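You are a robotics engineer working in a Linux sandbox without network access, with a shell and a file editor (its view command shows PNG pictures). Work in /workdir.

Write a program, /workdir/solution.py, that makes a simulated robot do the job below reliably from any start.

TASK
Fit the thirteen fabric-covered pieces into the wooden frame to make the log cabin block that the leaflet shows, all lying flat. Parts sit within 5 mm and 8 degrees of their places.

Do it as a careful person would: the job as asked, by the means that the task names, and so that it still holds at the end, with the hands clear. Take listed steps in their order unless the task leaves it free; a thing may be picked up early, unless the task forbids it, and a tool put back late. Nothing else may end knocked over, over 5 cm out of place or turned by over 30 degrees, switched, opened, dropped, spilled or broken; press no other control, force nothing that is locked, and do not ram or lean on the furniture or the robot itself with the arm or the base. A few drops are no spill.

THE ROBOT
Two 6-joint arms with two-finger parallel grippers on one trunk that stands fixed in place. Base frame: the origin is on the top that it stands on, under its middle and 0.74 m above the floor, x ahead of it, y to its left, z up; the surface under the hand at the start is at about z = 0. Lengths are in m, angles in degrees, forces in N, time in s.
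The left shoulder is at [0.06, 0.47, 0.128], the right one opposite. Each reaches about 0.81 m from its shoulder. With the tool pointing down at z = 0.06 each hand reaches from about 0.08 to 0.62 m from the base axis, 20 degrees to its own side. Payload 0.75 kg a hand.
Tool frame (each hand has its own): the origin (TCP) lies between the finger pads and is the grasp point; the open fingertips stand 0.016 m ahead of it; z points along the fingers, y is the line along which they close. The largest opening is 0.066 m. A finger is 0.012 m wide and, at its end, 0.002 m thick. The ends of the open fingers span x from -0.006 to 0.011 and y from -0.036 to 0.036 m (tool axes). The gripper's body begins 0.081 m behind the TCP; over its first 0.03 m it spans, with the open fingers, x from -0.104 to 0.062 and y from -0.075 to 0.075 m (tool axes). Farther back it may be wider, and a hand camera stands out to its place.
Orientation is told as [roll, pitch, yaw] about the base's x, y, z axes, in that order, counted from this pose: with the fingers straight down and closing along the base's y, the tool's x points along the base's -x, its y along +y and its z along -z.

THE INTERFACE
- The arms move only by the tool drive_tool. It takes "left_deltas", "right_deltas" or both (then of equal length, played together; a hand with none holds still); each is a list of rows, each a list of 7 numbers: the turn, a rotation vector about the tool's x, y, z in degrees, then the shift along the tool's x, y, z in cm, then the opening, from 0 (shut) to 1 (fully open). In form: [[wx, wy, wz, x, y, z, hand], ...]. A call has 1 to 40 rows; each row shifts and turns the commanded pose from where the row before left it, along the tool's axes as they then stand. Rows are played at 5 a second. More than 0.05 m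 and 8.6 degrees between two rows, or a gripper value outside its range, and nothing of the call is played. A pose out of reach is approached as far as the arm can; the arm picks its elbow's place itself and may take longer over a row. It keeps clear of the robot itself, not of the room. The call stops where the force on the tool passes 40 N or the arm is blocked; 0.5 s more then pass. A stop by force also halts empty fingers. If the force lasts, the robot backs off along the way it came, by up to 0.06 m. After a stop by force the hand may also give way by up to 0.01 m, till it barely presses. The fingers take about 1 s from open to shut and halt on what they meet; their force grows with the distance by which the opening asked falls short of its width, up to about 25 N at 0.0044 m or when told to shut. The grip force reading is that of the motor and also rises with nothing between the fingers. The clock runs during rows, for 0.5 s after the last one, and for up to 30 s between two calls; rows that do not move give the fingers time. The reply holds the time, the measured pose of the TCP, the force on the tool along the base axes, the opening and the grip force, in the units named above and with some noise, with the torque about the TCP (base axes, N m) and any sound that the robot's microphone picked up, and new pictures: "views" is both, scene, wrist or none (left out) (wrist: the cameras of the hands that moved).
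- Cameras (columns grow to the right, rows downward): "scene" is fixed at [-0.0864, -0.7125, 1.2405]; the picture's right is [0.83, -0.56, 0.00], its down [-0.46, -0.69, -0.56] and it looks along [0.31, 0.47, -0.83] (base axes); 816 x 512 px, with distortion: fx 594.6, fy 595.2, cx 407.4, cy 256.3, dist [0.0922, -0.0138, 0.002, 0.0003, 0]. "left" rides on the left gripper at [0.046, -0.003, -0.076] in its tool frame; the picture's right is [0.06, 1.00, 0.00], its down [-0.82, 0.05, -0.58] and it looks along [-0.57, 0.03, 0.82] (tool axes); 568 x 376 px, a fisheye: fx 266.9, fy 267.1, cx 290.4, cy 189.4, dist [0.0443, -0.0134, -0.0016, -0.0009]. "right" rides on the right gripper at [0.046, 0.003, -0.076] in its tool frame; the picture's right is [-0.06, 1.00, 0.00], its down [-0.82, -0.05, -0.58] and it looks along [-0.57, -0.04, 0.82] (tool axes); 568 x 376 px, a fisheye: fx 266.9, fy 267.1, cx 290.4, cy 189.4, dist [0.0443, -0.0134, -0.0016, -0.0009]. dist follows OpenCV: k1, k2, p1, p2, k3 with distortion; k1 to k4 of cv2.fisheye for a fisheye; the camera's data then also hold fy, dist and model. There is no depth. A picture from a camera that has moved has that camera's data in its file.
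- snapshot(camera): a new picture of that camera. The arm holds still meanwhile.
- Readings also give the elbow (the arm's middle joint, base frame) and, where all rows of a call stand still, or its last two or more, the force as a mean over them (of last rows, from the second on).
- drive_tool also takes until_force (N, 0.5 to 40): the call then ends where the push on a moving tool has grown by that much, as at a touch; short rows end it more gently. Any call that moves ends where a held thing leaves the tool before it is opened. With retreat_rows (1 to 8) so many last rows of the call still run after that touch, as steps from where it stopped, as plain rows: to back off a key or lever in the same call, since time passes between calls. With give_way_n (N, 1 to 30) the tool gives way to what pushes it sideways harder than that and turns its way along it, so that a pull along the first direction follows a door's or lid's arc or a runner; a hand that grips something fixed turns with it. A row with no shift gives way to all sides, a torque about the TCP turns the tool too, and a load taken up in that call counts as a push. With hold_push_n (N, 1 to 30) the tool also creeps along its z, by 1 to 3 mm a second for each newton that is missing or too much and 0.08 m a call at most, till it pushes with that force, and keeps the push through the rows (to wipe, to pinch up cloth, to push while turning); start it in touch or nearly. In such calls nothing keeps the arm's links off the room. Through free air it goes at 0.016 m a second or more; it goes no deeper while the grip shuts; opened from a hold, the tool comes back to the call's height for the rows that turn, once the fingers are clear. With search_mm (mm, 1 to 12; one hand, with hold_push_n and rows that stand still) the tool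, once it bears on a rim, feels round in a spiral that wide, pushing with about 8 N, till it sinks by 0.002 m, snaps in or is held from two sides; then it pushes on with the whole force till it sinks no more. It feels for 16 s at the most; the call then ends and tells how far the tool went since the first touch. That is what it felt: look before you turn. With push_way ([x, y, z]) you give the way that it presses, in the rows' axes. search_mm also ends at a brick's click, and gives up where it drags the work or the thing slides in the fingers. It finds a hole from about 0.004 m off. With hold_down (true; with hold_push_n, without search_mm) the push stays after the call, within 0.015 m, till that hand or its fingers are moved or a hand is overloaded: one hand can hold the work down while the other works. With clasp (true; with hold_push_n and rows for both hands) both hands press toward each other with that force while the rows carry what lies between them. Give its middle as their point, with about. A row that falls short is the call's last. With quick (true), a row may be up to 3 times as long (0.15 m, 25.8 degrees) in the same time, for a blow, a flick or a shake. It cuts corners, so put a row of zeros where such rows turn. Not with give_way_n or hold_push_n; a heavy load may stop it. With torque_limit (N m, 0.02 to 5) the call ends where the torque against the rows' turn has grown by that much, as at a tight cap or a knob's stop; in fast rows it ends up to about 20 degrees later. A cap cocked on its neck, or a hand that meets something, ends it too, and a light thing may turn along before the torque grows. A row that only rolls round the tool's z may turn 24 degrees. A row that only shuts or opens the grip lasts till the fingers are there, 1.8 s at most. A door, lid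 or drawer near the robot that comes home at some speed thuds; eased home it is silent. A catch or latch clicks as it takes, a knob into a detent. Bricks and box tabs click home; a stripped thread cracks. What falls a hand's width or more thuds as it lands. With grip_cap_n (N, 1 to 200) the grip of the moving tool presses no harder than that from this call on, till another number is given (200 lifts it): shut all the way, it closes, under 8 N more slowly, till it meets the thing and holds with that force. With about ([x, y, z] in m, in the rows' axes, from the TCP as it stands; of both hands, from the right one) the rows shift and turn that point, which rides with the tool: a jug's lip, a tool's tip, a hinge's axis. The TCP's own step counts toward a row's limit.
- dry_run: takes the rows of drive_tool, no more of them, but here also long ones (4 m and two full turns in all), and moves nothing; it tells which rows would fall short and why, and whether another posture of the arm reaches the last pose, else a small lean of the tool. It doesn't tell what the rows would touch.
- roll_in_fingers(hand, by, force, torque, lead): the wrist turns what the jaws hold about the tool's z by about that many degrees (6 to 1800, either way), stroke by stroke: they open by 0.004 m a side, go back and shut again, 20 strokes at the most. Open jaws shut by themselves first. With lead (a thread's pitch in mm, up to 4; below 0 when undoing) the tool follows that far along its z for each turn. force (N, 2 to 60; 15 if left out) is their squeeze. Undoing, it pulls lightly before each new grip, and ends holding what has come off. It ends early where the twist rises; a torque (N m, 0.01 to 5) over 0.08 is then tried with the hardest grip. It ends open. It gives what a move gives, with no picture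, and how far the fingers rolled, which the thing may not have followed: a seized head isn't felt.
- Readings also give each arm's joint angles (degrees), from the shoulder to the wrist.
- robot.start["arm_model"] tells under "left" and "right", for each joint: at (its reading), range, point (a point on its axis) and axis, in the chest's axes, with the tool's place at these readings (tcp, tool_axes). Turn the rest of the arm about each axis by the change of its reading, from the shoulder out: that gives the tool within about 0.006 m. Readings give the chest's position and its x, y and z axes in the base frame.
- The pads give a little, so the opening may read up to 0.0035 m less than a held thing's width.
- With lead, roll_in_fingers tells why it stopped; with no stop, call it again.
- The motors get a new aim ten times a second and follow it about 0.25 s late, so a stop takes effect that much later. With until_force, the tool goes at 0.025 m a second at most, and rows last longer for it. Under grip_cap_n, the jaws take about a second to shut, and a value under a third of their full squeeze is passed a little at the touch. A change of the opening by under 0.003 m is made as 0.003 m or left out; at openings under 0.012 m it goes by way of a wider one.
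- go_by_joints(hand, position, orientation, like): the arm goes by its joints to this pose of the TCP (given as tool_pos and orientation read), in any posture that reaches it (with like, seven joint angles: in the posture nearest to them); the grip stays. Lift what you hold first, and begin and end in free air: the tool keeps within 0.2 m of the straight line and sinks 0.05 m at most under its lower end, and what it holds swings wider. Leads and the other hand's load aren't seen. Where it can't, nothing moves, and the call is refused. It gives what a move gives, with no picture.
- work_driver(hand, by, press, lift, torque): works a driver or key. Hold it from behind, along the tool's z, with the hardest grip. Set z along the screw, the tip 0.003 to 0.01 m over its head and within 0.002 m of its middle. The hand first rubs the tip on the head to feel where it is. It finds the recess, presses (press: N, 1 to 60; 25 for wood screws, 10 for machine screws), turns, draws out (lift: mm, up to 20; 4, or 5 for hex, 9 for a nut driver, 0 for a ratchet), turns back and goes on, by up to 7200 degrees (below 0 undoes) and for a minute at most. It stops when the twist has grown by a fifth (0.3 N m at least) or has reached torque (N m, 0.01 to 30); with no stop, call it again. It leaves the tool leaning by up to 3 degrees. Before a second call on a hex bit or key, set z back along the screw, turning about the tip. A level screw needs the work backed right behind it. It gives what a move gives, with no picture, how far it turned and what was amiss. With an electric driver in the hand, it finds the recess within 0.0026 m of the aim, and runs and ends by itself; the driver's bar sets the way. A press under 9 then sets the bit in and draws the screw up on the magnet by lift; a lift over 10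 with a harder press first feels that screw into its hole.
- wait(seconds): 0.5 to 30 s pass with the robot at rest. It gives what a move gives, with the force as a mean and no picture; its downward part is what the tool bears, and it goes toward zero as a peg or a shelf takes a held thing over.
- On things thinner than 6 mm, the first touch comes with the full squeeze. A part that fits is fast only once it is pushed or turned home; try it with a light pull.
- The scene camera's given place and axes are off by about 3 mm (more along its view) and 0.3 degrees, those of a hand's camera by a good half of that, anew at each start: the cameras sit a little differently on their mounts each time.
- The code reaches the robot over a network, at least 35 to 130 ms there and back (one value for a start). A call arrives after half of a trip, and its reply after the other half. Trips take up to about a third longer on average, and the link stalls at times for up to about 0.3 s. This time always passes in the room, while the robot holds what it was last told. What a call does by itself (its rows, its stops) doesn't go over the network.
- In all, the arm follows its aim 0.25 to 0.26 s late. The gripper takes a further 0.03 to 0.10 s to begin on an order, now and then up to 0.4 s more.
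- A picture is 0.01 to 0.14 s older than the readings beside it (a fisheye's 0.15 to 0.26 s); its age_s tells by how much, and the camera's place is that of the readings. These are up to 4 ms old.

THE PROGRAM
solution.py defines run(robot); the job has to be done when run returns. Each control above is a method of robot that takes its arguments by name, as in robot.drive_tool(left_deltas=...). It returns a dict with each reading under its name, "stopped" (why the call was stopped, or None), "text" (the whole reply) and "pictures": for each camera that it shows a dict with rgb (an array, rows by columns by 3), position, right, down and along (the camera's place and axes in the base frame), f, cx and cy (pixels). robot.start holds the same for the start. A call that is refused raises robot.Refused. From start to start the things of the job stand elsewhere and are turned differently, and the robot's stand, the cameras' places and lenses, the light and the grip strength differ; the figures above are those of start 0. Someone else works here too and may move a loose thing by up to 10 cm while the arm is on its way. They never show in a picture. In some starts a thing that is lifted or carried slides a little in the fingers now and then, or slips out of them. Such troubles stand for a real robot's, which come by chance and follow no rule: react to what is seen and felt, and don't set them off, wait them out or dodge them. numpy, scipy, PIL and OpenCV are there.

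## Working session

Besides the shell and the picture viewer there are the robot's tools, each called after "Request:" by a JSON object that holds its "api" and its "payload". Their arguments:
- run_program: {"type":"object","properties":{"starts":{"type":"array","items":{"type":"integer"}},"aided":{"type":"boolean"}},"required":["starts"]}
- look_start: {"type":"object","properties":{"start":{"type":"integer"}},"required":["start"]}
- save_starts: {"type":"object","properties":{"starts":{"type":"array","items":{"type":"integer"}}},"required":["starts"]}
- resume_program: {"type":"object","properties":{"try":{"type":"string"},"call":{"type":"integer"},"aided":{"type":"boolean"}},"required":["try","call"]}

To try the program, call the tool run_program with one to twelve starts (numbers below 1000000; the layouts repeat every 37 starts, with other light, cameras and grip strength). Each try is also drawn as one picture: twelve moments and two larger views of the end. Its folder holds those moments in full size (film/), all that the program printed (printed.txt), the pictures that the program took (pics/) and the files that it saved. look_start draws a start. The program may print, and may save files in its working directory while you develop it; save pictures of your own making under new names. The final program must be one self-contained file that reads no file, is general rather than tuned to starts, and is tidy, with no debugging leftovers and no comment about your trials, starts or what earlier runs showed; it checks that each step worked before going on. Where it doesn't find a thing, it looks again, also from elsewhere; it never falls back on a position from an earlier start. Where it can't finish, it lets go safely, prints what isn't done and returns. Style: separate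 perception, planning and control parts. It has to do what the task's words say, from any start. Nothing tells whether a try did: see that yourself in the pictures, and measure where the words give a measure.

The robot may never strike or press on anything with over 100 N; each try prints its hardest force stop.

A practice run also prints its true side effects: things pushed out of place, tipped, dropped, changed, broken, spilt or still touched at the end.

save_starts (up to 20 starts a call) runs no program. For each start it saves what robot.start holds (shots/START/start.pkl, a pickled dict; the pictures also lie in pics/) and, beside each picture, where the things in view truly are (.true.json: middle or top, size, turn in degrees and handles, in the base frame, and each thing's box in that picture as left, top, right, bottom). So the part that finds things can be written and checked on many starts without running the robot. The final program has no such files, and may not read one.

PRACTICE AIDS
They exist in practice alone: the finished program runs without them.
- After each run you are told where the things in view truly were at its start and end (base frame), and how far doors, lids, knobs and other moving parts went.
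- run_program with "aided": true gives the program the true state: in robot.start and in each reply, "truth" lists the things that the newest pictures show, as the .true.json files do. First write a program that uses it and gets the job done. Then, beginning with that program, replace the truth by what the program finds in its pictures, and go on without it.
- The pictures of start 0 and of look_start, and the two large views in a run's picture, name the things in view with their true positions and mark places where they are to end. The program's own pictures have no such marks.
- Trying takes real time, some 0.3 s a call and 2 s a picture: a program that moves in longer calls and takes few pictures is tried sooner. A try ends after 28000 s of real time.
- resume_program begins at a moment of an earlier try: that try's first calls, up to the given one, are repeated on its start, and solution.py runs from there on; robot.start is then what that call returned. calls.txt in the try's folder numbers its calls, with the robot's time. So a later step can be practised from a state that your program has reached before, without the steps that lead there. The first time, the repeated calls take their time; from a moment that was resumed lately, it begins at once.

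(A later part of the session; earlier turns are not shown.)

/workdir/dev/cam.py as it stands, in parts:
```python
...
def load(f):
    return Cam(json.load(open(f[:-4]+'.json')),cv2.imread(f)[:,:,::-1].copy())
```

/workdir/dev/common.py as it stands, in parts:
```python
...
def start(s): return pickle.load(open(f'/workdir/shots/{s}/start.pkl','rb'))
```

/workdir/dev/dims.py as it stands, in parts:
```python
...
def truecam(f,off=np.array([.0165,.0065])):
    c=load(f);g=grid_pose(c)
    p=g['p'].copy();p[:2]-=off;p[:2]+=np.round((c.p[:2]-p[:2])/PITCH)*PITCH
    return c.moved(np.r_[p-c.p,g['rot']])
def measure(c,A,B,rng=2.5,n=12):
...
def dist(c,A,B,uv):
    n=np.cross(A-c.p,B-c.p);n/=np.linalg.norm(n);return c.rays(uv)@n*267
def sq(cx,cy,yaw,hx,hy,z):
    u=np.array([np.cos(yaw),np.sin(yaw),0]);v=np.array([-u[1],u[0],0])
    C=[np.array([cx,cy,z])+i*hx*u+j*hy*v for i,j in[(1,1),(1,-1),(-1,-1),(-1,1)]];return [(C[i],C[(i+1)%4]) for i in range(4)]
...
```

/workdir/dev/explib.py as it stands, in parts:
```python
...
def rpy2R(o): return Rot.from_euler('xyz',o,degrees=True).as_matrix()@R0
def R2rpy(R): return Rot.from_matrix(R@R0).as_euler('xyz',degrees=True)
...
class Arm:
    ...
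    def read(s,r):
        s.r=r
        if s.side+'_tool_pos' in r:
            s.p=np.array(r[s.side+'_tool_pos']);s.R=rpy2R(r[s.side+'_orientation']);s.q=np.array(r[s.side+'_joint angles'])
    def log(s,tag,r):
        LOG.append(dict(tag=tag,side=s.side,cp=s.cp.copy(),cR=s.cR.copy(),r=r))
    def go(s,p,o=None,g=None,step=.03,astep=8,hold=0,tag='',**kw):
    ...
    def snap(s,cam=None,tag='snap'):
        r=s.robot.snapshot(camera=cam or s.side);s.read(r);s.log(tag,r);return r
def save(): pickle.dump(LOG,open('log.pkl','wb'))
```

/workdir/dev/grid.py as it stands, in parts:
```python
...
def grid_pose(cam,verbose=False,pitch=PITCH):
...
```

View /workdir/v/a.jpg

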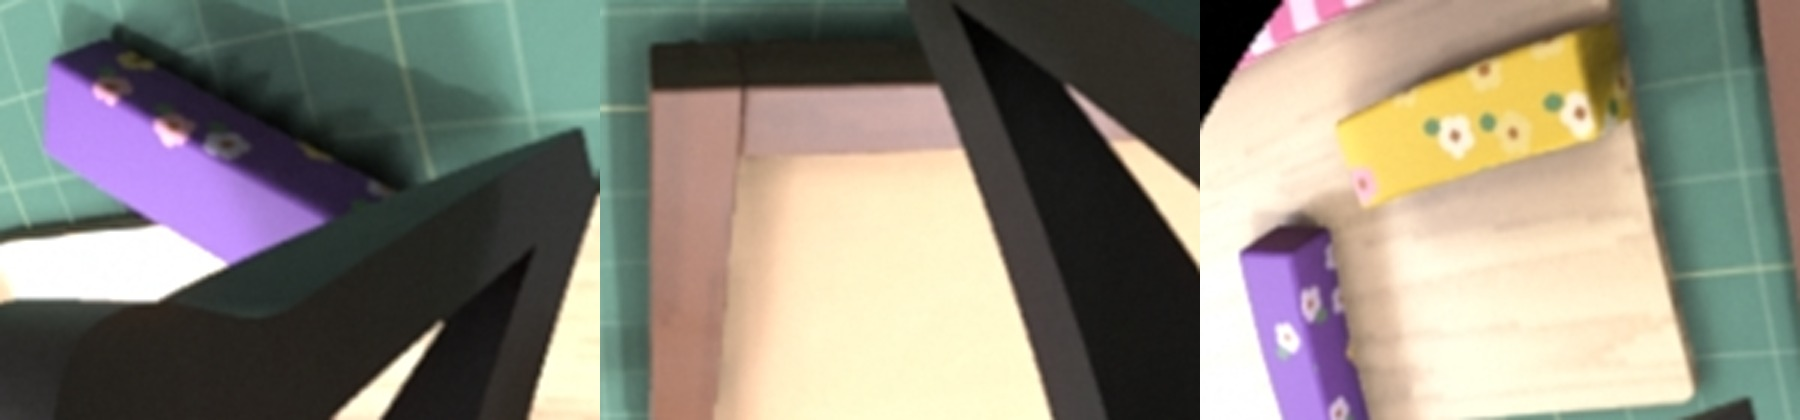

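```bash
cd /workdir/dev; cat > dims2.py <<'E'
from dims import *
cams=[truecam(f'../runs/004_start0/pics/{n}_right.png') for n in ['000','007','009','011','061','063','066','068','072','074','076','078','081','083']]+[truecam('../runs/004_start0/pics/000_left.png')]
for nm,c0,yaw,L in [('pink6',(.312,-.273,.026),-90,.15),('yel3',(.361,-.221,.026),-88,.075),('pur5',(.437,-.318,.026),-15,.125),('blue7',(.352,.169,.026),-45,.175)]:
  def model(x): return sq(*x[:3],x[3],x[4],x[5])
  x=np.array([c0[0]-.001,c0[1]+.001,np.radians(yaw),L/2,.0125,c0[2]-.0006])
  for it in range(4):
    obs=[]
    for c in cams:
        for k,(A,B) in enumerate(model(x)):
            if np.linalg.norm(A-c.p)>.36: continue
            uv=measure(c,A,B,2,n=8 if k%2 else 3)
            if len(uv): obs.append((c,k,uv))
    f=lambda x:np.concatenate([dist(c,*model(x)[k],uv) for c,k,uv in obs])
    r=least_squares(f,x,loss='cauchy',f_scale=.3,x_scale=.001);x=r.x
  print(nm,x*[1000,1000,57.3,2000,2000,1000],np.median(np.abs(r.fun)),len(r.fun))
E
python3 dims2.py
cat > kin.py <<'E'
import numpy as np
from scipy.spatial.transform import Rotation as Rot
J=[0,1,3,4,5,6]
class Kin:
    def __init__(s,start,side):
        m=start['arm_model'][side];c=np.array(start['chest position'])
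        s.q0=np.radians(np.array(m['at'])[J]);s.pt=np.array(m['point'])[J]+c;s.ax=np.array(m['axis'])[J];s.ax/=np.linalg.norm(s.ax,axis=1,keepdims=True)
        s.tcp=np.array(m['tcp'])+c;s.T=Rot.from_matrix(np.array(m['tool_axes']).T).as_matrix();s.lim=np.radians(np.array(m['range'])[J])
    def fk(s,q):
        R=np.eye(3);t=np.zeros(3);P=[];A=[]
        for i in range(6):
            p=R@s.pt[i]+t;a=R@s.ax[i];P.append(p);A.append(a)
            D=Rot.from_rotvec(a*(q[i]-s.q0[i])).as_matrix();R=D@R;t=D@(t-p)+p
        p=R@s.tcp+t;P=np.array(P);A=np.array(A)
        return p,R@s.T,np.vstack([np.cross(A,p-P).T,A.T]),P
    def ik(s,p,R,q):
        q=q.copy()
        for _ in range(30):
            a,B,Jm,_=s.fk(q);e=np.r_[p-a,Rot.from_matrix(R@B.T).as_rotvec()]
            if np.abs(e).max()<1e-7:break
            q+=np.clip(np.linalg.solve(Jm.T@Jm+1e-7*np.eye(6),Jm.T@e),-.4,.4)
        return q
E
python3 -c "
from kin import *; from common import *; from explib import rpy2R
np.set_printoptions(suppress=True,linewidth=200,precision=2)
L=pickle.load(open('../runs/004_start0/log.pkl','rb'));K=Kin(start(0),'right');print(K.fk(np.zeros(6))[3]*1000,K.fk(np.zeros(6))[0]*1000)
prev=None
for e in L:
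    r=e['r']
    if e['side']!='right' or 'clock' not in r: continue
    q=np.radians(np.array(r['right_joint angles'])[J]);p=np.array(r['right_tool_pos']);R=rpy2R(r['right_orientation'])
    qm=K.ik(p,R,q);qc=K.ik(e['cp'],e['cR'],q)
    if prev is None: prev=qc
    if e['tag']!='fine' or 1: print(np.degrees(qc-prev),'lag',np.degrees(qc-qm))
    prev=qc
" | cut -c1-110 | sed -n '1,30p;44,70p'
```

```text
pink6 [ 311.17 -271.38  -89.96  147.92   24.24   25.53] 0.17321935288865709 135
yel3 [ 360.07 -218.72  -87.58   74.11   24.08   25.3 ] 0.16763908212022194 210
pur5 [ 436.19 -316.12  -15.11  123.63   24.     25.17] 0.1633991254868195 112
blue7 [351.2  170.14 -45.06 173.58  23.86  25.4 ] 0.1713988274955751 70
[[  60.2  -470.     80.1 ]
 [  60.2  -470.    128.1 ]
 [ 119.73 -470.01  428.12]
 [ 119.72 -470.    628.19]
 [ 119.71 -470.02  728.12]
 [ 119.72 -469.98  832.95]] [ 119.62 -469.92  927.87]
[0. 0. 0. 0. 0. 0.] lag [-0.04 -0.03  0.05  0.08  0.05 -0.04]
[0. 0. 0. 0. 0. 0.] lag [-0.04 -0.03  0.03  0.08  0.07 -0.04]
[  5.97  16.88 -24.68  -0.14   6.53   6.47] lag [ 0.1   0.14 -0.14  0.13 -0.39  0.32]
[ -7.41  -7.09  25.8   -7.98 -24.96  -5.75] lag [-0.   -1.43  0.99 -0.39 -0.53 -0.05]
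[ 7.41  7.   -6.46  7.98  5.71  5.74] lag [ 0.09  0.53 -0.87  0.28  0.28  0.14]
[ 0.    2.55  5.38  0.   -7.93 -0.01] lag [ 0.07  0.37  0.66  0.25 -0.29  0.1 ]
[ 0.  0. -0. -0.  0.  0.] lag [ 0.06  0.15  0.68  0.22 -0.23  0.1 ]
[-0.1   0.11 -0.19 -0.    0.08 -0.1 ] lag [-0.05  0.21  0.51  0.24 -0.33 -0.02]
[-0.1   0.11 -0.19 -0.    0.08 -0.1 ] lag [-0.14  0.31  0.25  0.24 -0.17 -0.11]
[-0.1   0.11 -0.2  -0.    0.09 -0.1 ] lag [-0.21  0.28  0.04  0.23 -0.3  -0.18]
[-0.09  0.11 -0.2  -0.    0.09 -0.09] lag [-0.31  0.37 -0.19  0.23 -0.17 -0.28]
[-0.09  0.11 -0.2  -0.    0.09 -0.09] lag [-0.37  0.19 -0.2   0.26 -0.19 -0.34]
[-0.09  0.11 -0.2  -0.    0.09 -0.09] lag [-0.28  0.31 -0.44  0.26 -0.08 -0.26]
[ 0.09 -0.11  0.2   0.   -0.09  0.09] lag [-0.19  0.18 -0.18  0.26 -0.2  -0.16]
[ 0.09 -0.11  0.2   0.   -0.09  0.09] lag [-0.08  0.06  0.04  0.26 -0.3  -0.06]
[ 0.09 -0.11  0.2   0.   -0.09  0.09] lag [ 0.03 -0.07  0.26  0.2  -0.31  0.08]
[ 0.1  -0.11  0.2   0.   -0.09  0.1 ] lag [ 0.13 -0.18  0.46  0.2  -0.39  0.17]
[ 0.1  -0.11  0.19  0.   -0.08  0.1 ] lag [ 0.17 -0.28  0.62  0.29 -0.4   0.19]
[ 0.1  -0.11  0.19  0.   -0.08  0.1 ] lag [ 0.26 -0.38  0.78  0.29 -0.46  0.27]
[ 0.06  0.17 -0.31 -0.    0.13  0.06] lag [ 0.34 -0.24  0.51  0.2  -0.38  0.38]
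[ 0.06  0.17 -0.31 -0.    0.14  0.06] lag [ 0.24 -0.05  0.23  0.26 -0.38  0.27]
[ 0.06  0.18 -0.31 -0.    0.14  0.06] lag [ 0.28  0.14 -0.05  0.26 -0.29  0.31]
[ 0.06  0.18 -0.31 -0.    0.14  0.06] lag [ 0.19  0.08  0.09  0.25 -0.37  0.22]
[ 0.06  0.18 -0.31 -0.    0.14  0.06] lag [ 0.23  0.24 -0.18  0.25 -0.26  0.26]
[ 0.    0.06  0.09  0.   -0.15 -0.  ] lag [-0.05 -1.1   0.41  0.2  -0.37 -0.01]
[-0.    0.06  0.09  0.   -0.15 -0.  ] lag [-0.05 -0.97  0.39  0.18 -0.26  0.  ]
[-0.    0.06  0.09  0.   -0.15 -0.  ] lag [-0.08 -0.91  0.51  0.18 -0.44 -0.03]
[-0.    0.06  0.09  0.   -0.15 -0.  ] lag [-0.12 -0.85  0.62  0.27 -0.56 -0.09]
[-0.    0.06  0.09  0.   -0.15 -0.  ] lag [-0.08 -0.81  0.74  0.24 -0.49 -0.05]
[ 0.    0.06  0.09  0.   -0.15 -0.  ] lag [-0.09 -0.72  0.79  0.28 -0.49 -0.07]
[-0.   -3.17 -8.18 -0.   11.35  0.01] lag [-0.03 -1.39 -0.23  0.23 -0.24 -0.04]
[  0.     0.01  -0.02  -0.03   0.03 -45.  ] lag [-0.05 -1.18 -0.03  0.28 -0.19 -0.87]
[  0.     0.01  -0.02  -0.04  -0.   -44.99] lag [-0.05 -1.21  0.33  0.3   0.01 -0.58]
[ -0.    -0.03   0.05   0.07  -0.07 134.99] lag [-0.08 -1.05  0.35  0.22 -0.17  0.4 ]
[ 0.01 -0.    0.   -0.02 -0.03 45.01] lag [-0.07 -0.96  0.26  0.23 -0.21  0.4 ]
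[ -0.01   0.01  -0.02   0.01   0.07 -90.01] lag [-0.07 -0.92  0.26  0.22 -0.26 -0.39]
[  8.5  -31.94  41.06   0.    -9.13   8.5 ] lag [ 0.03 -0.74  0.51  0.36 -0.05  0.14]
[  0.     6.83  10.06   0.01 -16.9   -0.01] lag [-0.03  0.67  0.45  0.41 -0.42 -0.04]
[  1.39 -27.78  11.17  -0.01  16.6    1.4 ] lag [-0.05 -0.2   0.04  0.46  0.66 -0.08]
[-41.21   5.97  -5.23  -0.02  -0.72 -41.21] lag [-0.34  0.57 -0.94 -0.28  0.29 -0.16]
[ -0.    -2.14 -17.36  -0.    19.5    0.01] lag [-0.12  0.1  -1.24 -0.31  0.51  0.06]
[ -9.47  26.97 -30.59  -0.01   3.62  -9.47] lag [-0.08  0.46 -1.05 -0.41  0.3  -0.02]
```

```bash
cd /workdir
cat >> dev/explib.py <<'E'
def rows_through(cp,cR,poses,g):
    rows=[]
    for p,R in poses:
        rows.append([float(x) for x in [*np.degrees(Rot.from_matrix(cR.T@R).as_rotvec()),*(cR.T@(p-cp)*100),g]]);cp,cR=p,R
    return rows
def goq(A,K,qs,tag='',**kw):
    poses=[K.fk(q)[:2] for q in qs]
    r=A.robot.drive_tool(**{A.side+'_deltas':rows_through(A.cp,A.cR,poses,A.g)},**kw)
    A.cp,A.cR=poses[-1];A.read(r);A.log(tag,r);return r
E
cat > solution.py <<'E'
import sys; sys.path.insert(0,'/workdir/dev')
from explib import *
from kin import *
def run(robot):
    R=Arm(robot,'right');L=Arm(robot,'left');K=Kin(robot.start,'right');rng=np.random.default_rng(0)
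    try:
        L.go([.25,.42,.25],[0,0,0],tag='away')
        R.go([.2,-.02,.1],[0,0,0])
        q0=K.ik(R.cp,R.cR,np.radians(R.q[J]))
        amp=np.radians([1,2,2,1.5,1.5,2])*np.array([1,1,-1,1,1,1])
        for s in [1,*np.linspace(1,-1,17)[1:],*np.linspace(-1,1,17)[1:]]:
            goq(R,K,[q0+amp*s],'sweep');R.snap()
        d=np.radians([.3,1.,1.1,.4,.55,.5])
        for n,a0,a1 in [(10,2,.5),(16,2.5,.5),(6,1.8,.8)]:
          for k in range(7):
            q=K.ik(np.array([.2,-.02,.1])+rng.uniform(-.006,.006,3),rpy2R(rng.uniform(-1.5,1.5,3)),q0)
            goq(R,K,[q+d*a*(-1)**i for i,a in enumerate(np.linspace(a0,a1,n))]+[q],'dither%d'%n);R.snap()
        for k in range(24):
            p=[rng.uniform(.17,.42),rng.uniform(-.35,.1),rng.uniform(.07,.16)]
            R.go(p,[rng.uniform(-8,8),rng.uniform(-15,15),rng.uniform(-100,150)],tag='rand',step=.045);R.snap()
    finally: save()
E
```

```text
(no output)
```

Request:
{"api": "run_program", "payload": {"starts": [1]}}

```text
start 1: the program crashed; ended at 34 s after 69 calls; force stops 0; side effects: none; picture: runs/005_start1/film.png
truly, at the start (base frame, m): block frame middle [0.314, 0.017, 0.01], turned -95.0 degrees; fabric square middle [0.534, 0.352, 0.01], turned 28.0 degrees; fabric square middle [0.458, 0.011, 0.01], turned 86.0 degrees; short fabric log middle [0.54, 0.276, 0.01], turned -19.0 degrees; short fabric log middle [0.311, -0.35, 0.016], turned -93.0 degrees; short fabric log middle [0.258, 0.26, 0.016], turned 178.0 degrees; short fabric log middle [0.383, -0.232, 0.016], turned -101.0 degrees; long fabric log middle [0.11, -0.221, 0.01], turned 58.0 degrees; long fabric log middle [0.264, -0.188, 0.016], turned -93.0 degrees; long fabric log middle [0.468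, -0.237, 0.014], turned -79.0 degrees; long fabric log middle [0.338, 0.436, 0.014], turned -86.0 degrees; long fabric log middle [0.319, -0.216, 0.016], turned -93.0 degrees; long fabric log middle [0.371, 0.278, 0.016], turned 100.0 degrees; long fabric log middle [0.27, 0.395, 0.016], turned -100.0 degrees; large design board middle [0.344, -0.259, 0.003], turned -93.0 degrees; small design board middle [0.325, 0.281, 0.003], turned -91.0 degrees
truly, at the end (base frame, m): block frame middle [0.314, 0.017, 0.01], turned -95.0 degrees; fabric square middle [0.534, 0.352, 0.01], turned 28.0 degrees; fabric square middle [0.458, 0.011, 0.01], turned 86.0 degrees; short fabric log middle [0.54, 0.276, 0.01], turned -19.0 degrees; short fabric log middle [0.311, -0.35, 0.016], turned -93.0 degrees; short fabric log middle [0.258, 0.26, 0.016], turned 178.0 degrees; short fabric log middle [0.383, -0.232, 0.016], turned -101.0 degrees; long fabric log middle [0.11, -0.221, 0.01], turned 58.0 degrees; long fabric log middle [0.264, -0.188, 0.016], turned -93.0 degrees; long fabric log middle [0.468, -0.237, 0.014], turned -79.0 degrees; long fabric log middle [0.338, 0.436, 0.014], turned -86.0 degrees; long fabric log middle [0.319, -0.216, 0.016], turned -93.0 degrees; long fabric log middle [0.371, 0.278, 0.016], turned 100.0 degrees; long fabric log middle [0.27, 0.395, 0.016], turned -100.0 degrees; small design board middle [0.325, 0.281, 0.003], turned -91.0 degrees; large design board middle [0.344, -0.259, 0.003], turned -93.0 degrees
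l away t=2.4 cmd [250. 420. 250.] err [ 0.9 -0.6  0.5] ang [-0.7 -0.2  0.3] F [5.9, -2.6, 5.5] gap 0.0659  2.4s
r  t=4.8 cmd [200. -20. 100.] err [-0.1 -3.6  1.1] ang [-0.5 -0.3  0.3] F [-3.2, -12.2, -1.9] gap 0.0659  2.3s
Traceback (most recent call last):
  File "solution.py", line 17, in run
    goq(R,K,[q+d*a*(-1)**i for i,a in enumerate(np.linspace(a0,a1,n))]+[q],'dither%d'%n);R.snap()
    ~~~^^^^^^^^^^^^^^^^^^^^^^^^^^^^^^^^^^^^^^^^^^^^^^^^^^^^^^^^^^^^^^^^^^^^^^^^^^^^^^^^^
  File "/workdir/dev/explib.py", line 42, in goq
    r=A.robot.drive_tool(**{A.side+'_deltas':rows_through(A.cp,A.cR,poses,A.g)},**kw)
Refused: row 2 steps farther than a row can; nothing moved
```

```bash
cd /workdir; sed -i 's/^        for s in \[1,.*$/        for s in [1]:/; s/d=np.radians(\[.3,1.,1.1,.4,.55,.5\])/d=np.radians([.3,1.,-1.1,.4,.55,.5])/' solution.py; cd dev; cat > an1.py <<'E'
import sys,glob
from kin import *; from common import *; from explib import rpy2R; from grid import *
np.set_printoptions(suppress=True,linewidth=200,precision=2)
def samples(run,s,side,off):
    L=pickle.load(open(f'../runs/{run}/log.pkl','rb'));K=Kin(start(s),side);out=[]
    for i,e in enumerate(L):
        r=e['r']
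        if e['side']!=side: continue
        if 'clock' in r:
            q=np.radians(np.array(r[side+'_joint angles'])[J]);p=np.array(r[side+'_tool_pos']);R=rpy2R(r[side+'_orientation'])
            last=dict(qm=K.ik(p,R,q),qc=K.ik(e['cp'],e['cR'],q),p=p,R=R,tag=e['tag'],cp=e['cp'],cR=e['cR'],q=q)
        elif side in r['pictures']:
            c=Cam(r['pictures'][side]);g=grid_pose(c)
            if g is None or g['frac']<.8: continue
            t=g['p'].copy();t[:2]-=off;t[:2]+=np.round((c.p[:2]-t[:2])/PITCH)*PITCH
            D=Rot.from_rotvec(g['rot']).as_matrix();pt=t+D@(last['p']-c.p);Rt=D@last['R']
            out.append(dict(last,pt=pt,Rt=Rt,qt=K.ik(pt,Rt,last['qm']),H=g['H'],cam=c))
    return K,out
if __name__=='__main__':
    K,S=samples('005_start1',1,'right',np.array([.0145,.0075]))
    for e in S: print(np.degrees(e['qc']-S[0]['qc'])[:2],'lag',np.degrees(e['qc']-e['qm']),'true-read',np.degrees(e['qt']-e['qm']),(e['pt']-e['p'])*1000)
E
python3 an1.py
```

```text
[0. 0.] lag [ 0.04  0.3  -0.41  0.78 -0.03 -0.17] true-read [-0.98 -0.19  0.25  0.81  1.04  1.51] [ 3.69 -5.97  0.48]
[-0.13 -0.25] lag [-0.11 -0.08  0.08  0.42 -0.47 -0.41] true-read [-0.83  0.09 -0.11  1.05  1.37  1.63] [ 1.89 -4.95  0.12]
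[-0.25 -0.5 ] lag [-0.21 -0.33  0.31  0.56 -0.25 -0.22] true-read [-0.83  0.14 -0.18  1.37  1.35  1.63] [ 0.97 -4.3   0.  ]
[-0.38 -0.75] lag [-0.31 -0.52  0.47  0.45 -0.28 -0.46] true-read [-0.85  0.17 -0.23  1.07  1.4   1.59] [ 2.09 -4.6  -0.04]
[-0.5 -1. ] lag [-0.34 -0.77  0.63  0.68 -0.37 -0.72] true-read [-0.79  0.15 -0.19  1.09  1.39  1.6 ] [ 1.49 -4.61 -0.08]
[-0.63 -1.25] lag [-0.35 -1.06  0.66  0.54 -0.4  -0.37] true-read [-0.84  0.15 -0.24  1.09  1.41  1.6 ] [ 1.96 -4.61  0.17]
[-0.75 -1.5 ] lag [-0.4  -1.22  0.6   0.62 -0.19 -0.51] true-read [-0.84  0.18 -0.27  1.14  1.53  1.61] [ 1.71 -4.84  0.07]
[-0.88 -1.75] lag [-0.25 -1.25  0.56  0.41 -0.2  -0.58] true-read [-0.76  0.16 -0.21  1.09  1.4   1.62] [ 1.22 -4.5  -0.1 ]
[-1. -2.] lag [-0.21 -1.12  0.46  0.47 -0.14 -0.23] true-read [-0.8   0.17 -0.2   1.12  1.39  1.58] [ 1.47 -4.6  -0.24]
[-1.13 -2.25] lag [-0.21 -1.21  0.59  0.42 -0.11 -0.39] true-read [-0.85  0.2  -0.31  1.21  1.56  1.58] [ 1.54 -4.76 -0.01]
[-1.25 -2.5 ] lag [-0.13 -1.19  0.49  0.34 -0.2  -0.47] true-read [-0.85  0.22 -0.36  1.28  1.6   1.78] [ 1.26 -4.6   0.11]
[-1.38 -2.75] lag [-0.25 -1.27  0.51  0.32 -0.16 -0.26] true-read [-0.87  0.14 -0.17  1.12  1.34  1.58] [ 1.99 -4.82 -0.27]
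[-1.5 -3. ] lag [-0.36 -1.13  0.45  0.39 -0.24 -0.46] true-read [-0.89  0.14 -0.18  1.15  1.37  1.55] [ 2.   -4.87 -0.2 ]
[-1.63 -3.25] lag [-0.36 -1.17  0.44  0.44 -0.09 -0.65] true-read [-0.9   0.09 -0.13  1.18  1.38  1.51] [ 1.91 -5.15 -0.13]
[-1.75 -3.5 ] lag [-0.32 -1.16  0.42  0.51 -0.06 -0.31] true-read [-0.78  0.08 -0.08  1.2   1.32  1.56] [ 0.93 -4.85 -0.3 ]
[-1.88 -3.75] lag [-0.28 -1.21  0.67  0.29 -0.35 -0.38] true-read [-0.81  0.11 -0.05  1.11  1.25  1.59] [ 1.39 -4.93 -0.69]
[-2. -4.] lag [-0.27 -1.    0.32  0.3  -0.02 -0.65] true-read [-0.82  0.12 -0.18  1.18  1.37  1.53] [ 1.37 -4.74 -0.17]
[-1.88 -3.75] lag [-0.13 -0.73  0.06  0.49  0.16 -0.38] true-read [-0.89  0.07 -0.07  1.14  1.3   1.54] [ 1.92 -5.15 -0.28]
[-1.75 -3.5 ] lag [-0.02 -0.51 -0.17  0.54 -0.21 -0.11] true-read [-0.9   0.09 -0.1   1.1   1.11  1.51] [ 2.31 -4.46 -0.25]
[-1.62 -3.25] lag [ 0.1  -0.27 -0.37  0.73 -0.07  0.13] true-read [-0.86  0.07 -0.07  1.1   1.28  1.56] [ 1.81 -5.04 -0.23]
[-1.5 -3. ] lag [ 0.12 -0.04 -0.17  0.79 -0.26 -0.18] true-read [-0.93  0.08  0.39  1.    0.77  1.48] [ 2.5  -5.77 -2.62]
[-1.38 -2.75] lag [ 0.14  0.22 -0.26  0.78 -0.31  0.03] true-read [-0.93  0.05 -0.03  1.06  1.26  1.54] [ 2.42 -5.35 -0.26]
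[-1.25 -2.5 ] lag [ 0.11  0.17 -0.25  0.87 -0.11  0.14] true-read [-0.98 -0.06  0.14  1.12  1.24  1.47] [ 2.46 -6.09 -0.21]
[-1.13 -2.25] lag [ 0.16  0.05 -0.09  0.63 -0.32 -0.07] true-read [-0.89 -0.04  0.1   0.96  1.13  1.44] [ 2.44 -5.44 -0.12]
[-1. -2.] lag [ 0.1   0.28 -0.28  0.81 -0.17 -0.  ] true-read [-0.94  0.08 -0.08  1.11  1.3   1.53] [ 2.47 -5.19 -0.21]
[-0.88 -1.75] lag [ 0.03  0.21 -0.41  0.73  0.02  0.01] true-read [-0.92 -0.26  0.16  0.68  1.08  1.55] [ 3.6  -5.79  1.34]
[-0.75 -1.5 ] lag [ 0.15  0.25 -0.53  0.66  0.11  0.23] true-read [-0.88  0.07 -0.13  1.12  1.38  1.56] [ 1.95 -5.05  0.19]
[-0.63 -1.25] lag [ 0.13  0.47 -0.75  0.74  0.27 -0.04] true-read [-0.9   0.08 -0.14  1.08  1.38  1.52] [ 2.29 -5.08  0.16]
[-0.5 -1. ] lag [ 0.13  0.09 -0.29  0.54 -0.15 -0.01] true-read [-0.98 -0.01  0.13  1.24  1.05  1.44] [ 2.34 -5.14 -0.35]
[-0.38 -0.75] lag [ 0.07  0.09 -0.27  0.79 -0.17  0.13] true-read [-0.95  0.04 -0.09  1.03  1.34  1.57] [ 2.8  -5.29  0.3 ]
[-0.25 -0.5 ] lag [ 0.15  0.28 -0.41  0.74  0.01 -0.1 ] true-read [-0.86 -0.04  0.12  1.    1.24  1.28] [ 2.04 -5.66 -0.06]
[-0.13 -0.25] lag [ 0.11  0.45 -0.61  0.89  0.32 -0.11] true-read [-0.94  0.06 -0.11  1.11  1.49  1.49] [ 2.39 -5.57  0.31]
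[-0.  0.] lag [ 0.18  0.29 -0.61  0.66  0.25  0.1 ] true-read [-0.85  0.12 -0.11  1.06  1.35  1.62] [ 1.98 -4.93 -0.16]
```

Request:
{"api": "run_program", "payload": {"starts": [1], "aided": true}}

```text
start 1: the program ran to its end; ended at 136 s after 94 calls; force stops 0; side effects: none; picture: runs/006_start1/film.png
truly, at the start (base frame, m): block frame middle [0.314, 0.017, 0.01], turned -95.0 degrees; fabric square middle [0.534, 0.352, 0.01], turned 28.0 degrees; fabric square middle [0.458, 0.011, 0.01], turned 86.0 degrees; short fabric log middle [0.54, 0.276, 0.01], turned -19.0 degrees; short fabric log middle [0.311, -0.35, 0.016], turned -93.0 degrees; short fabric log middle [0.258, 0.26, 0.016], turned 178.0 degrees; short fabric log middle [0.383, -0.232, 0.016], turned -101.0 degrees; long fabric log middle [0.11, -0.221, 0.01], turned 58.0 degrees; long fabric log middle [0.264, -0.188, 0.016], turned -93.0 degrees; long fabric log middle [0.468, -0.237, 0.014], turned -79.0 degrees; long fabric log middle [0.338, 0.436, 0.014], turned -86.0 degrees; long fabric log middle [0.319, -0.216, 0.016], turned -93.0 degrees; long fabric log middle [0.371, 0.278, 0.016], turned 100.0 degrees; long fabric log middle [0.27, 0.395, 0.016], turned -100.0 degrees; large design board middle [0.344, -0.259, 0.003], turned -93.0 degrees; small design board middle [0.325, 0.281, 0.003], turned -91.0 degrees
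truly, at the end (base frame, m): block frame middle [0.314, 0.017, 0.01], turned -95.0 degrees; fabric square middle [0.534, 0.352, 0.01], turned 28.0 degrees; fabric square middle [0.458, 0.011, 0.01], turned 86.0 degrees; short fabric log middle [0.54, 0.276, 0.01], turned -19.0 degrees; short fabric log middle [0.311, -0.35, 0.016], turned -93.0 degrees; short fabric log middle [0.258, 0.26, 0.016], turned 178.0 degrees; short fabric log middle [0.383, -0.232, 0.016], turned -101.0 degrees; long fabric log middle [0.11, -0.221, 0.01], turned 58.0 degrees; long fabric log middle [0.264, -0.188, 0.016], turned -93.0 degrees; long fabric log middle [0.468, -0.237, 0.014], turned -79.0 degrees; long fabric log middle [0.338, 0.436, 0.014], turned -86.0 degrees; long fabric log middle [0.319, -0.216, 0.016], turned -93.0 degrees; long fabric log middle [0.371, 0.278, 0.016], turned 100.0 degrees; long fabric log middle [0.27, 0.395, 0.016], turned -100.0 degrees; small design board middle [0.325, 0.281, 0.003], turned -91.0 degrees; large design board middle [0.344, -0.259, 0.003], turned -93.0 degrees
.0659  7.7s
r rand t=82.9 cmd [ 172.5 -185.7   77.1] err [ 3.  -0.4 -1.8] ang [-0.2 -0.3  0.4] F [3.4, 7.2, -1.6] gap 0.0659  3.1s
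r rand t=85.4 cmd [ 406.  -292.9  147.8] err [-4.6  0.9 -0.6] ang [0.3 0.3 0.5] F [-7.1, -5.0, -2.6] gap 0.0659  3.5s
r rand t=89.1 cmd [292.2  89.4 139.8] err [  8.8 -19.8  -3.3] ang [-0.8 -0.5 -5.4] F [3.3, 6.1, 1.2] gap 0.0659  5.2s
r rand t=94.2 cmd [ 390.3 -120.2  101. ] err [-12.4 -27.1  -3.4] ang [-0.6  0.1 -4.6] F [7.2, 9.3, -0.9] gap 0.0659  6.4s
r rand t=97.8 cmd [390.   15.6 130.1] err [ -3.6 -58.   -5.2] ang [  1.   -4.6 -32.8] F [-5.2, -5.8, -0.4] gap 0.0659  5.1s
r rand t=102.5 cmd [ 385.2 -238.8   82.7] err [-133.8  -14.   -18.2] ang [  1.5  -5.  -32.4] F [6.1, 5.6, -0.8] gap 0.0659  6.1s
r rand t=105.5 cmd [268.9  59.6 120.5] err [ 40.8  -1.9 -14.8] ang [  0.9  -4.9 -32.8] F [-6.8, -17.4, -3.2] gap 0.0659  3.5s
r rand t=108.0 cmd [ 300.9 -310.   158.4] err [-160.2   51.8  -25.9] ang [  2.   -5.  -35.1] F [1.6, 4.8, 1.5] gap 0.0659  3.2s
r rand t=112.5 cmd [414.6 -84.6  98.8] err [-54.  -52.7  -9.8] ang [  0.9  -4.6 -33.7] F [-7.6, -7.4, -0.9] gap 0.0659  5.4s
r rand t=116.8 cmd [314.4 -79.  156.6] err [-32.9   1.8 -25.6] ang [  0.   -4.7 -35.1] F [1.9, 4.0, -2.8] gap 0.0659  4.8s
r rand t=118.8 cmd [ 214.3 -175.4   75.7] err [-9.7 86.6  3.8] ang [-7.1 -2.  -0.7] F [2.7, 10.9, -1.1] gap 0.0659  2.4s
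r rand t=121.3 cmd [ 388.4 -137.5  152.1] err [-15.4  90.4   9.8] ang [-6.7 -2.1 -0.1] F [-8.6, -11.9, -4.8] gap 0.0659  2.8s
r rand t=123.1 cmd [ 188.4 -318.4  148.2] err [-13.4  98.5  25.4] ang [-6.1 -1.9 -0.7] F [3.1, 6.5, 1.7] gap 0.0659  2.1s
r rand t=127.8 cmd [ 338.4 -206.9  134. ] err [-17.8  92.6  15.6] ang [-6.7 -1.8 -0.7] F [-6.3, -9.2, -3.0] gap 0.0659  4.0s
r rand t=129.8 cmd [193.2 -89.6  87.8] err [-10.9  84.6  -3.3] ang [-6.8 -2.5 -1. ] F [-4.1, -14.2, -2.6] gap 0.0659  1.6s
r rand t=131.5 cmd [215.7  83.4 142.1] err [-24.8 -29.5 -45.5] ang [-0.7  6.9 63.4] F [-2.2, -10.0, -0.1] gap 0.0659  1.4s
r rand t=132.8 cmd [333.8  61.2  75.9] err [-143.6   -5.5    6.3] ang [-12.8  13.8 131.6] F [3.0, 10.6, -2.2] gap 0.0659  1.1s
r rand t=133.7 cmd [418.5   1.5 113.7] err [-228.3   53.6  -21.3] ang [ -10.3   -2.8 -169.4] F [-1.5, -9.1, -0.2] gap 0.0659  0.7s
r rand t=134.9 cmd [347.1   5.1 141.9] err [-136.    50.6  -54.2] ang [  9.5   9.1 164.8] F [-0.4, -0.8, -3.2] gap 0.0659  1.2s
r rand t=135.8 cmd [ 260.6 -162.1  118.7] err [-49.  218.7 -20.7] ang [ -11.8  -17.6 -136.4] F [-1.2, -5.1, 0.3] gap 0.0659  0.7s
```

```bash
cd /workdir/dev; cat > an2.py <<'E'
from an1 import *
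L=pickle.load(open('../runs/006_start1/log.pkl','rb'))
n=0
for e in L:
    r=e['r']
    if e['tag']=='rand':
        ex=[l for l in r['text'].split('\n') if not l.startswith(('left_','right_','chest','clock','right joints'))]
        if ex: print(e['cp'],R2rpy(e['cR']) if 0 else '',r['right_joint angles'],ex,r['stopped']);n+=1
        if n>3:break
K,S=samples('006_start1',1,'right',np.array([.0145,.0075]))
for e in S:
    if 'dith' in e['tag']: print(e['tag'],'lag',np.degrees(e['qc']-e['qm']),(e['p']-e['cp'])*1000,'true',(e['pt']-e['cp'])*1000,np.degrees(Rot.from_matrix(e['Rt']@e['cR'].T).as_rotvec()))
for e in S:
    if 'rand' in e['tag']: print(np.degrees(e['qm']).round(),'true-read',np.degrees(e['qt']-e['qm']),(e['pt']-e['p'])*1000)
E
python3 an2.py
```

```text
[0.29 0.09 0.14]  [65.3, 55.5, 0.0, 17.8, 2.0, 100.2, -44.5] ['right hand out of reach, approached as far as the arm can: row 14 (row 14: the arm is stretched; short by 0.021 m and 5.0 degrees)'] None
[0.39 0.02 0.13]  [51.5, 58.2, 0.0, 15.2, 3.3, 117.0, -0.4] ['right hand out of reach, approached as far as the arm can: row 15 (row 15: the arm is stretched; short by 0.006 m and 4.0 degrees)'] None
[ 0.3  -0.31  0.16]  [76.7, -33.7, 0.0, 140.8, -10.2, 57.1, 22.3] ["right hand out of reach, approached as far as the arm can: row 9 (row 9: the arm would meet the robot's body; short by 0.012 m and 2.0 degrees)"] None
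[ 0.21 -0.18  0.08]  [76.5, 14.9, 0.0, 100.7, -16.5, 65.5, 84.1] ["right hand out of reach, approached as far as the arm can: row 7 (row 7: the arm would meet the robot's body; short by 0.005 m and 3.0 degrees)"] None
dither10 lag [-0.22 -0.47  0.05  0.63 -0.05 -0.42] [ 0.26 -0.34 -3.59] true [ 2.25 -5.27 -3.52] [-1.64  0.85 -2.75]
dither10 lag [-0.09 -0.49  0.11  0.71 -0.36 -0.08] [ 1.22 -1.45 -3.52] true [ 3.09 -6.56 -3.82] [-1.87  1.08 -2.49]
dither10 lag [-0.2  -0.41  0.1   0.61 -0.25 -0.27] [ 0.21 -0.7  -2.86] true [ 2.02 -5.82 -2.88] [-1.66  1.03 -2.56]
dither10 lag [-0.15 -0.64  0.06  0.64 -0.03 -0.26] [ 0.8  -0.47 -4.94] true [ 2.87 -5.62 -4.76] [-1.76  0.91 -2.67]
dither10 lag [-0.24 -0.68  0.2   0.82 -0.15 -0.29] [ 0.82 -0.1  -4.57] true [ 2.95 -5.18 -4.68] [-1.77  0.92 -2.53]
dither10 lag [-0.12 -0.51  0.02  0.55  0.07 -0.3 ] [ 0.84 -0.27 -4.12] true [ 2.74 -5.26 -4.4 ] [-1.52  1.09 -2.75]
dither10 lag [-0.14 -0.54  0.16  0.6  -0.16 -0.24] [ 0.87 -0.27 -3.61] true [ 2.93 -5.23 -3.79] [-1.64  0.99 -2.63]
dither16 lag [-0.13 -0.59 -0.01  0.49  0.05 -0.25] [ 0.47 -0.35 -4.9 ] true [ 2.4  -5.39 -5.13] [-1.58  1.19 -2.75]
dither16 lag [-0.23 -0.6   0.1   0.69  0.04 -0.26] [ 0.49  0.21 -4.45] true [ 2.58 -4.65 -4.37] [-1.63  0.88 -2.55]
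dither16 lag [-0.1  -0.44 -0.18  0.74 -0.1  -0.28] [ 1.17 -1.9  -4.5 ] true [ 3.39 -7.16 -4.82] [-1.81  0.95 -2.72]
dither16 lag [ 0.01 -0.27 -0.27  0.53  0.23 -0.27] [ 1.55 -1.18 -3.49] true [ 3.66 -6.27 -3.86] [-1.35  1.04 -2.87]
dither16 lag [-0.17 -0.53 -0.03  0.69  0.02 -0.42] [ 0.81 -0.61 -4.48] true [ 2.95 -5.43 -4.72] [-1.7   0.87 -2.78]
dither16 lag [-0.08 -0.28 -0.28  0.54  0.45 -0.3 ] [ 1.12 -0.26 -3.8 ] true [ 3.24 -5.14 -3.92] [-1.23  0.94 -2.79]
dither16 lag [-0.14 -0.49 -0.27  0.61 -0.09 -0.15] [ 0.31 -2.02 -5.39] true [ 2.54 -6.45 -5.61] [-1.78  1.01 -2.55]
dither6 lag [ 0.   -0.69  0.09  0.92 -0.07 -0.24] [ 2.92 -1.01 -5.13] true [ 5.12 -6.06 -5.61] [-1.82  0.8  -2.74]
dither6 lag [-0.12 -0.34 -0.39  0.67  0.24 -0.35] [ 0.77 -1.62 -4.88] true [ 2.75 -6.15 -4.97] [-1.64  0.97 -2.75]
dither6 lag [-0.01 -0.56 -0.15  0.68 -0.01 -0.18] [ 1.81 -1.57 -5.38] true [ 5.2  -7.08 -5.64] [-1.94  0.69 -2.63]
dither6 lag [-0.2  -0.25  0.06  0.75 -0.32 -0.28] [ 0.58 -1.18 -1.79] true [ 2.85 -5.01 -2.19] [-1.33  0.83 -2.63]
dither6 lag [ 0.03 -0.58 -0.2   0.79  0.07 -0.2 ] [ 2.51 -1.78 -5.77] true [ 4.62 -6.57 -5.77] [-1.87  0.77 -2.74]
dither6 lag [-0.09 -0.54 -0.19  0.86 -0.27 -0.17] [ 1.5  -2.65 -5.35] true [ 3.61 -6.57 -5.45] [-1.85  0.77 -2.55]
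dither6 lag [-0.03 -0.29 -0.49  0.9   0.21 -0.19] [ 2.17 -2.46 -4.79] true [ 4.28 -7.69 -5.08] [-1.71  0.74 -2.61]
[35. 15. 99. -3. 68. -1.] true-read [ 0.53  0.34 -0.35  1.29  1.14  3.46] [-6.38  5.03 -0.76]
[51. 35. 64. -2. 91. -5.] true-read [-1.55 -1.05  2.12  0.87 -0.36  1.82] [  2.9  -12.12  -1.23]
[35. 19. 86. 11. 72. 95.] true-read [-0.52  0.9  -1.39  1.    2.09  0.93] [ 0.04 -0.52  0.58]
[ 66.  53.  35.   5.  94. -41.] true-read [-1.34 -0.68  1.22  1.45  0.55  2.68] [ 5.55 -7.83  1.08]
[ 66.  -6. 127.   4.  52. -13.] true-read [-1.43  0.03  0.17  1.33  0.93  0.3 ] [ 1.79 -5.03 -0.99]
[31.  6. 98. -8. 75. 26.] true-read [-0.18 -0.33  0.99  1.28  0.12  1.02] [-6.24 -0.2  -3.28]
[ 65.  56.  18.   2. 100. -45.] true-read [-1.02  0.19 -0.81  1.36  1.6   1.42] [ 3.65 -5.98  2.01]
[ 49.  18.  91.  -9.  65. 111.] true-read [-0.3   0.59 -0.81  0.87  1.11  0.56] [-0.31 -0.07 -1.08]
[ 52.  58.  15.   3. 117.  -0.] true-read [-0.75  0.68 -0.89  0.98  1.57  2.09] [ 0.97 -5.43 -1.2 ]
[ 50.  -9. 135.  -3.  45. 142.] true-read [-1.43  1.08 -1.16  1.89  1.67 -0.05] [ 2.22 -1.45 -0.89]
[ 77. -34. 141. -10.  57.  22.] true-read [-2.    0.83 -0.27  1.19  0.29  0.95] [ 4.16 -1.85 -2.5 ]
[ 46.  20.  90.   4.  68. 129.] true-read [-0.6  -0.08  0.12  0.92  1.04  0.66] [-1.64 -3.98  0.12]
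[ 65.  20.  82. -11.  80.  17.] true-read [-1.1   0.1   0.01  1.39  0.96  2.34] [ 1.84 -5.57 -1.6 ]
[ 76.  15. 101. -16.  66.  84.] true-read [-1.12  0.02 -0.18  1.34  1.31  0.33] [ 2.89 -5.92 -0.13]
[ 52.  31.  58.   3.  85. 121.] true-read [-0.15  0.25  0.05  0.69  1.41  0.61] [-3.82 -3.27 -2.84]
[ 69. -13. 114.  -5.  82. 130.] true-read [ 2.05  0.59 -0.53  1.68  0.82  5.17] [-14.49   5.77  -0.47]
[ 56.  20.  78.  -6.  86. -40.] true-read [-0.84 -0.63  0.89  1.13  0.6   3.18] [-1.5  -6.67  0.28]
[ 76.  36.  65.  -2.  90. -70.] true-read [-1.8  -0.71  0.87  1.13  0.82  1.92] [ 9.08 -8.92  2.5 ]
[ 77.  61.  16.  -2. 116. -39.] true-read [-0.97 -0.84  1.82  1.12  0.2   1.24] [ 4.42 -5.58  0.06]
[ 77.  62.  17.  -2. 114. -37.] true-read [-0.95 -0.86  1.69  1.14  0.33  1.46] [ 4.06 -5.67  1.04]
[ 77.  61.  15.  -2. 116. -37.] true-read [-0.96 -1.2   3.65  0.83 -0.75  1.25] [ 5.04 -6.54 -5.16]
[ 75.  62.  15.  -3. 114. -49.] true-read [-0.98 -0.31  0.86  1.21  0.61  1.69] [ 4.21 -5.24 -0.59]
[ 75.  62.  12.  -3. 115. -49.] true-read [-0.98 -0.08  0.16  1.16  0.98  1.34] [ 4.45 -5.1   0.58]
```

```bash
cd /workdir
cd dev; cat > an3.py <<'E'
from an1 import *
from scipy.optimize import least_squares
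def fit(run,s,off,use):
    K,S=samples(run,s,'right',off)
    L=pickle.load(open(f'../runs/{run}/log.pkl','rb'))
    Q=[np.radians(np.array(e['r']['right_joint angles'])[J]) for e in L if 'clock' in e['r']]
    st=np.zeros(6);states={}
    for a,b in zip(Q[:-1],Q[1:]):
        st=np.clip(st+(b-a)/np.radians(.5),-1,1);states[tuple(b)]=st.copy()
    S=[e for i,e in enumerate(S) if 'dith' not in e['tag'] or i%6==0]
    def tau(q):
        p,R,Jm,P=K.fk(q);m=[(P[2]+P[1])/2,(P[2]+P[4])/2,P[4]+R[:,2]*.09-R[:,0]*.01];w=[8,9,8];first=[1,2,5]
        return np.array([sum(Jm[3:,j]@np.cross(c-P[j],[0,0,-ww]) for c,ww,f in zip(m,w,first) if j<=f) for j in range(6)])
    for e in S: e['tau']=tau(e['qm']);e['s']=states.get(tuple(e['q']),np.zeros(6))
    def res(x,prior=True):
        out=[]
        for e in S:
            q=e['qm']+np.radians(x[:6]+use[0]*x[6:12]*e['tau']+use[1]*x[12:18]*e['s']);p,R=K.fk(q)[:2]
            p=p+R@x[18:21]/1000+x[24:27]/1000;R=R@Rot.from_rotvec(np.radians(x[21:24])).as_matrix()
            out.append(np.r_[(e['pt']-p)*1000,np.degrees(Rot.from_matrix(e['Rt']@R.T).as_rotvec())*5])
        return np.r_[np.ravel(out),x/np.r_[[2]*6,[1]*6,[.5]*6,[2]*3,[.2]*3,3,3,1]*.5] if prior else np.array(out)
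    r=least_squares(res,np.zeros(27),loss='soft_l1');x=r.x;o=res(x,False)
    print(run,use,len(S),'off',x[:6],'sag',x[6:12],'play',x[12:18],'\n  mount',x[18:24],'world',x[24:],'rms',np.sqrt((o**2).mean(0))/[1,1,1,5,5,5])
    return o
for use in [(0,0),(1,0),(1,1)]:
    fit('004_start0',0,np.array([.0155,.008]),use);o=fit('006_start1',1,np.array([.0145,.0075]),use)
print(o.round(1))
E
python3 an3.py
```

```text
004_start0 (0, 0) 15 off [-0.51 -0.35  0.73  0.71 -0.36 -3.27] sag [ 0.  0. -0.  0. -0. -0.] play [ 0. -0.  0. -0. -0. -0.] 
  mount [-2.4  -0.07  0.14  0.06 -0.17 -0.03] world [ 0.15  2.7  -0.6 ] rms [1.55 1.64 1.51 0.1  0.21 0.34]
006_start1 (0, 0) 27 off [-0.61 -0.09 -0.02  1.15  1.3   1.81] sag [ 0. -0. -0. -0. -0.  0.] play [-0. -0. -0. -0. -0. -0.] 
  mount [ 1.27 -0.23  1.63  0.02 -0.11  0.02] world [3.18 0.29 0.33] rms [3.62 3.13 1.66 0.26 0.21 0.89]
004_start0 (1, 0) 15 off [-0.5  -0.4   0.35  0.69 -0.4  -3.27] sag [-0.    0.    0.12  1.5   1.24  0.04] play [-0.  0. -0. -0. -0. -0.] 
  mount [-2.77 -0.09  0.    0.07 -0.27 -0.03] world [ 0.27  2.77 -0.53] rms [1.48 1.67 1.47 0.11 0.18 0.34]
006_start1 (1, 0) 27 off [-0.64 -1.09  0.84  1.14  1.65  1.75] sag [-0.    0.07 -0.2   1.45  0.78 -0.5 ] play [-0.  0.  0.  0.  0. -0.] 
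  mount [ 0.91  0.04  4.    0.05 -0.18  0.02] world [ 3.7   1.69 -0.13] rms [3.47 3.15 1.64 0.22 0.22 0.89]
004_start0 (1, 1) 15 off [-0.26  0.06  0.87  0.8  -0.02 -3.06] sag [ 0.   -0.02 -0.23  0.51  2.2   0.04] play [-0.23 -0.08 -0.14 -0.08 -0.14 -0.25] 
  mount [-2.87 -0.61  1.23  0.13 -0.24 -0.02] world [-0.46  1.12 -0.71] rms [1.12 1.17 1.38 0.14 0.16 0.27]
006_start1 (1, 1) 27 off [-0.62 -0.9   0.97  1.16  1.22  1.71] sag [-0.    0.07 -0.16  0.35  0.39  0.45] play [-0.21 -0.09 -0.13 -0.14 -0.08 -0.54] 
  mount [ 1.02  0.7   1.86  0.05 -0.14  0.02] world [ 3.75  1.08 -0.04] rms [3.58 2.74 1.6  0.22 0.19 0.58]
[[  2.2  -1.6   1.2   0.2  -0.4  -2.9]
 [  0.5  -1.4  -0.9  -1.    0.4  -3.1]
 [ -1.4   0.2   0.1  -0.5   0.7   3.3]
 [  1.2   0.4   0.2   1.   -0.3   2.2]
 [ -3.1   6.4  -0.3  -0.2  -0.   -1.3]
 [  1.8  -5.9  -1.4   1.1  -1.3  -1.2]
 [  0.8  -0.4   0.3  -0.    1.5   1.4]
 [  1.1  -1.6   1.3   0.3   0.5  -4.9]
 [  1.8  -0.4  -0.3  -0.5   0.    0.4]
 [ -2.1   0.5  -2.2   0.8  -0.5   2.5]
 [ -2.2   0.7   3.5   1.7   0.3   3.9]
 [  0.3   1.7   0.3   0.   -2.6   4.7]
 [ -2.    0.7  -1.5  -0.5   0.7   1.4]
 [  2.4   0.3   0.4  -0.4   2.5  -0.6]
 [  2.2   3.4  -0.   -1.3  -0.1   1.1]
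 [ -1.4  -1.9   0.5   0.7  -1.    1.8]
 [  0.2   1.1  -0.4   0.2   0.6  -1.8]
 [ -0.6  -0.2   1.5  -0.5   0.8   2.8]
 [ -4.3  -1.   -2.2  -2.3  -0.1   4.2]
 [-15.5   9.4   0.2   2.4  -0.3  -5.6]
 [  0.2  -1.8   0.6   0.   -1.8  -6.4]
 [  3.2  -1.9   2.2   0.6   0.3  -3.2]
 [ -2.2   0.7  -0.1  -0.1   0.2  -0.8]
 [ -2.6   0.5  -0.5  -0.5   0.2  -1.7]
 [ -1.5  -0.3  -5.3  -3.   -0.6  -1. ]
 [  2.3   0.2  -1.    0.3  -0.2  -0. ]
 [  2.3  -0.1   0.9   0.5  -0.2   1.5]]
```

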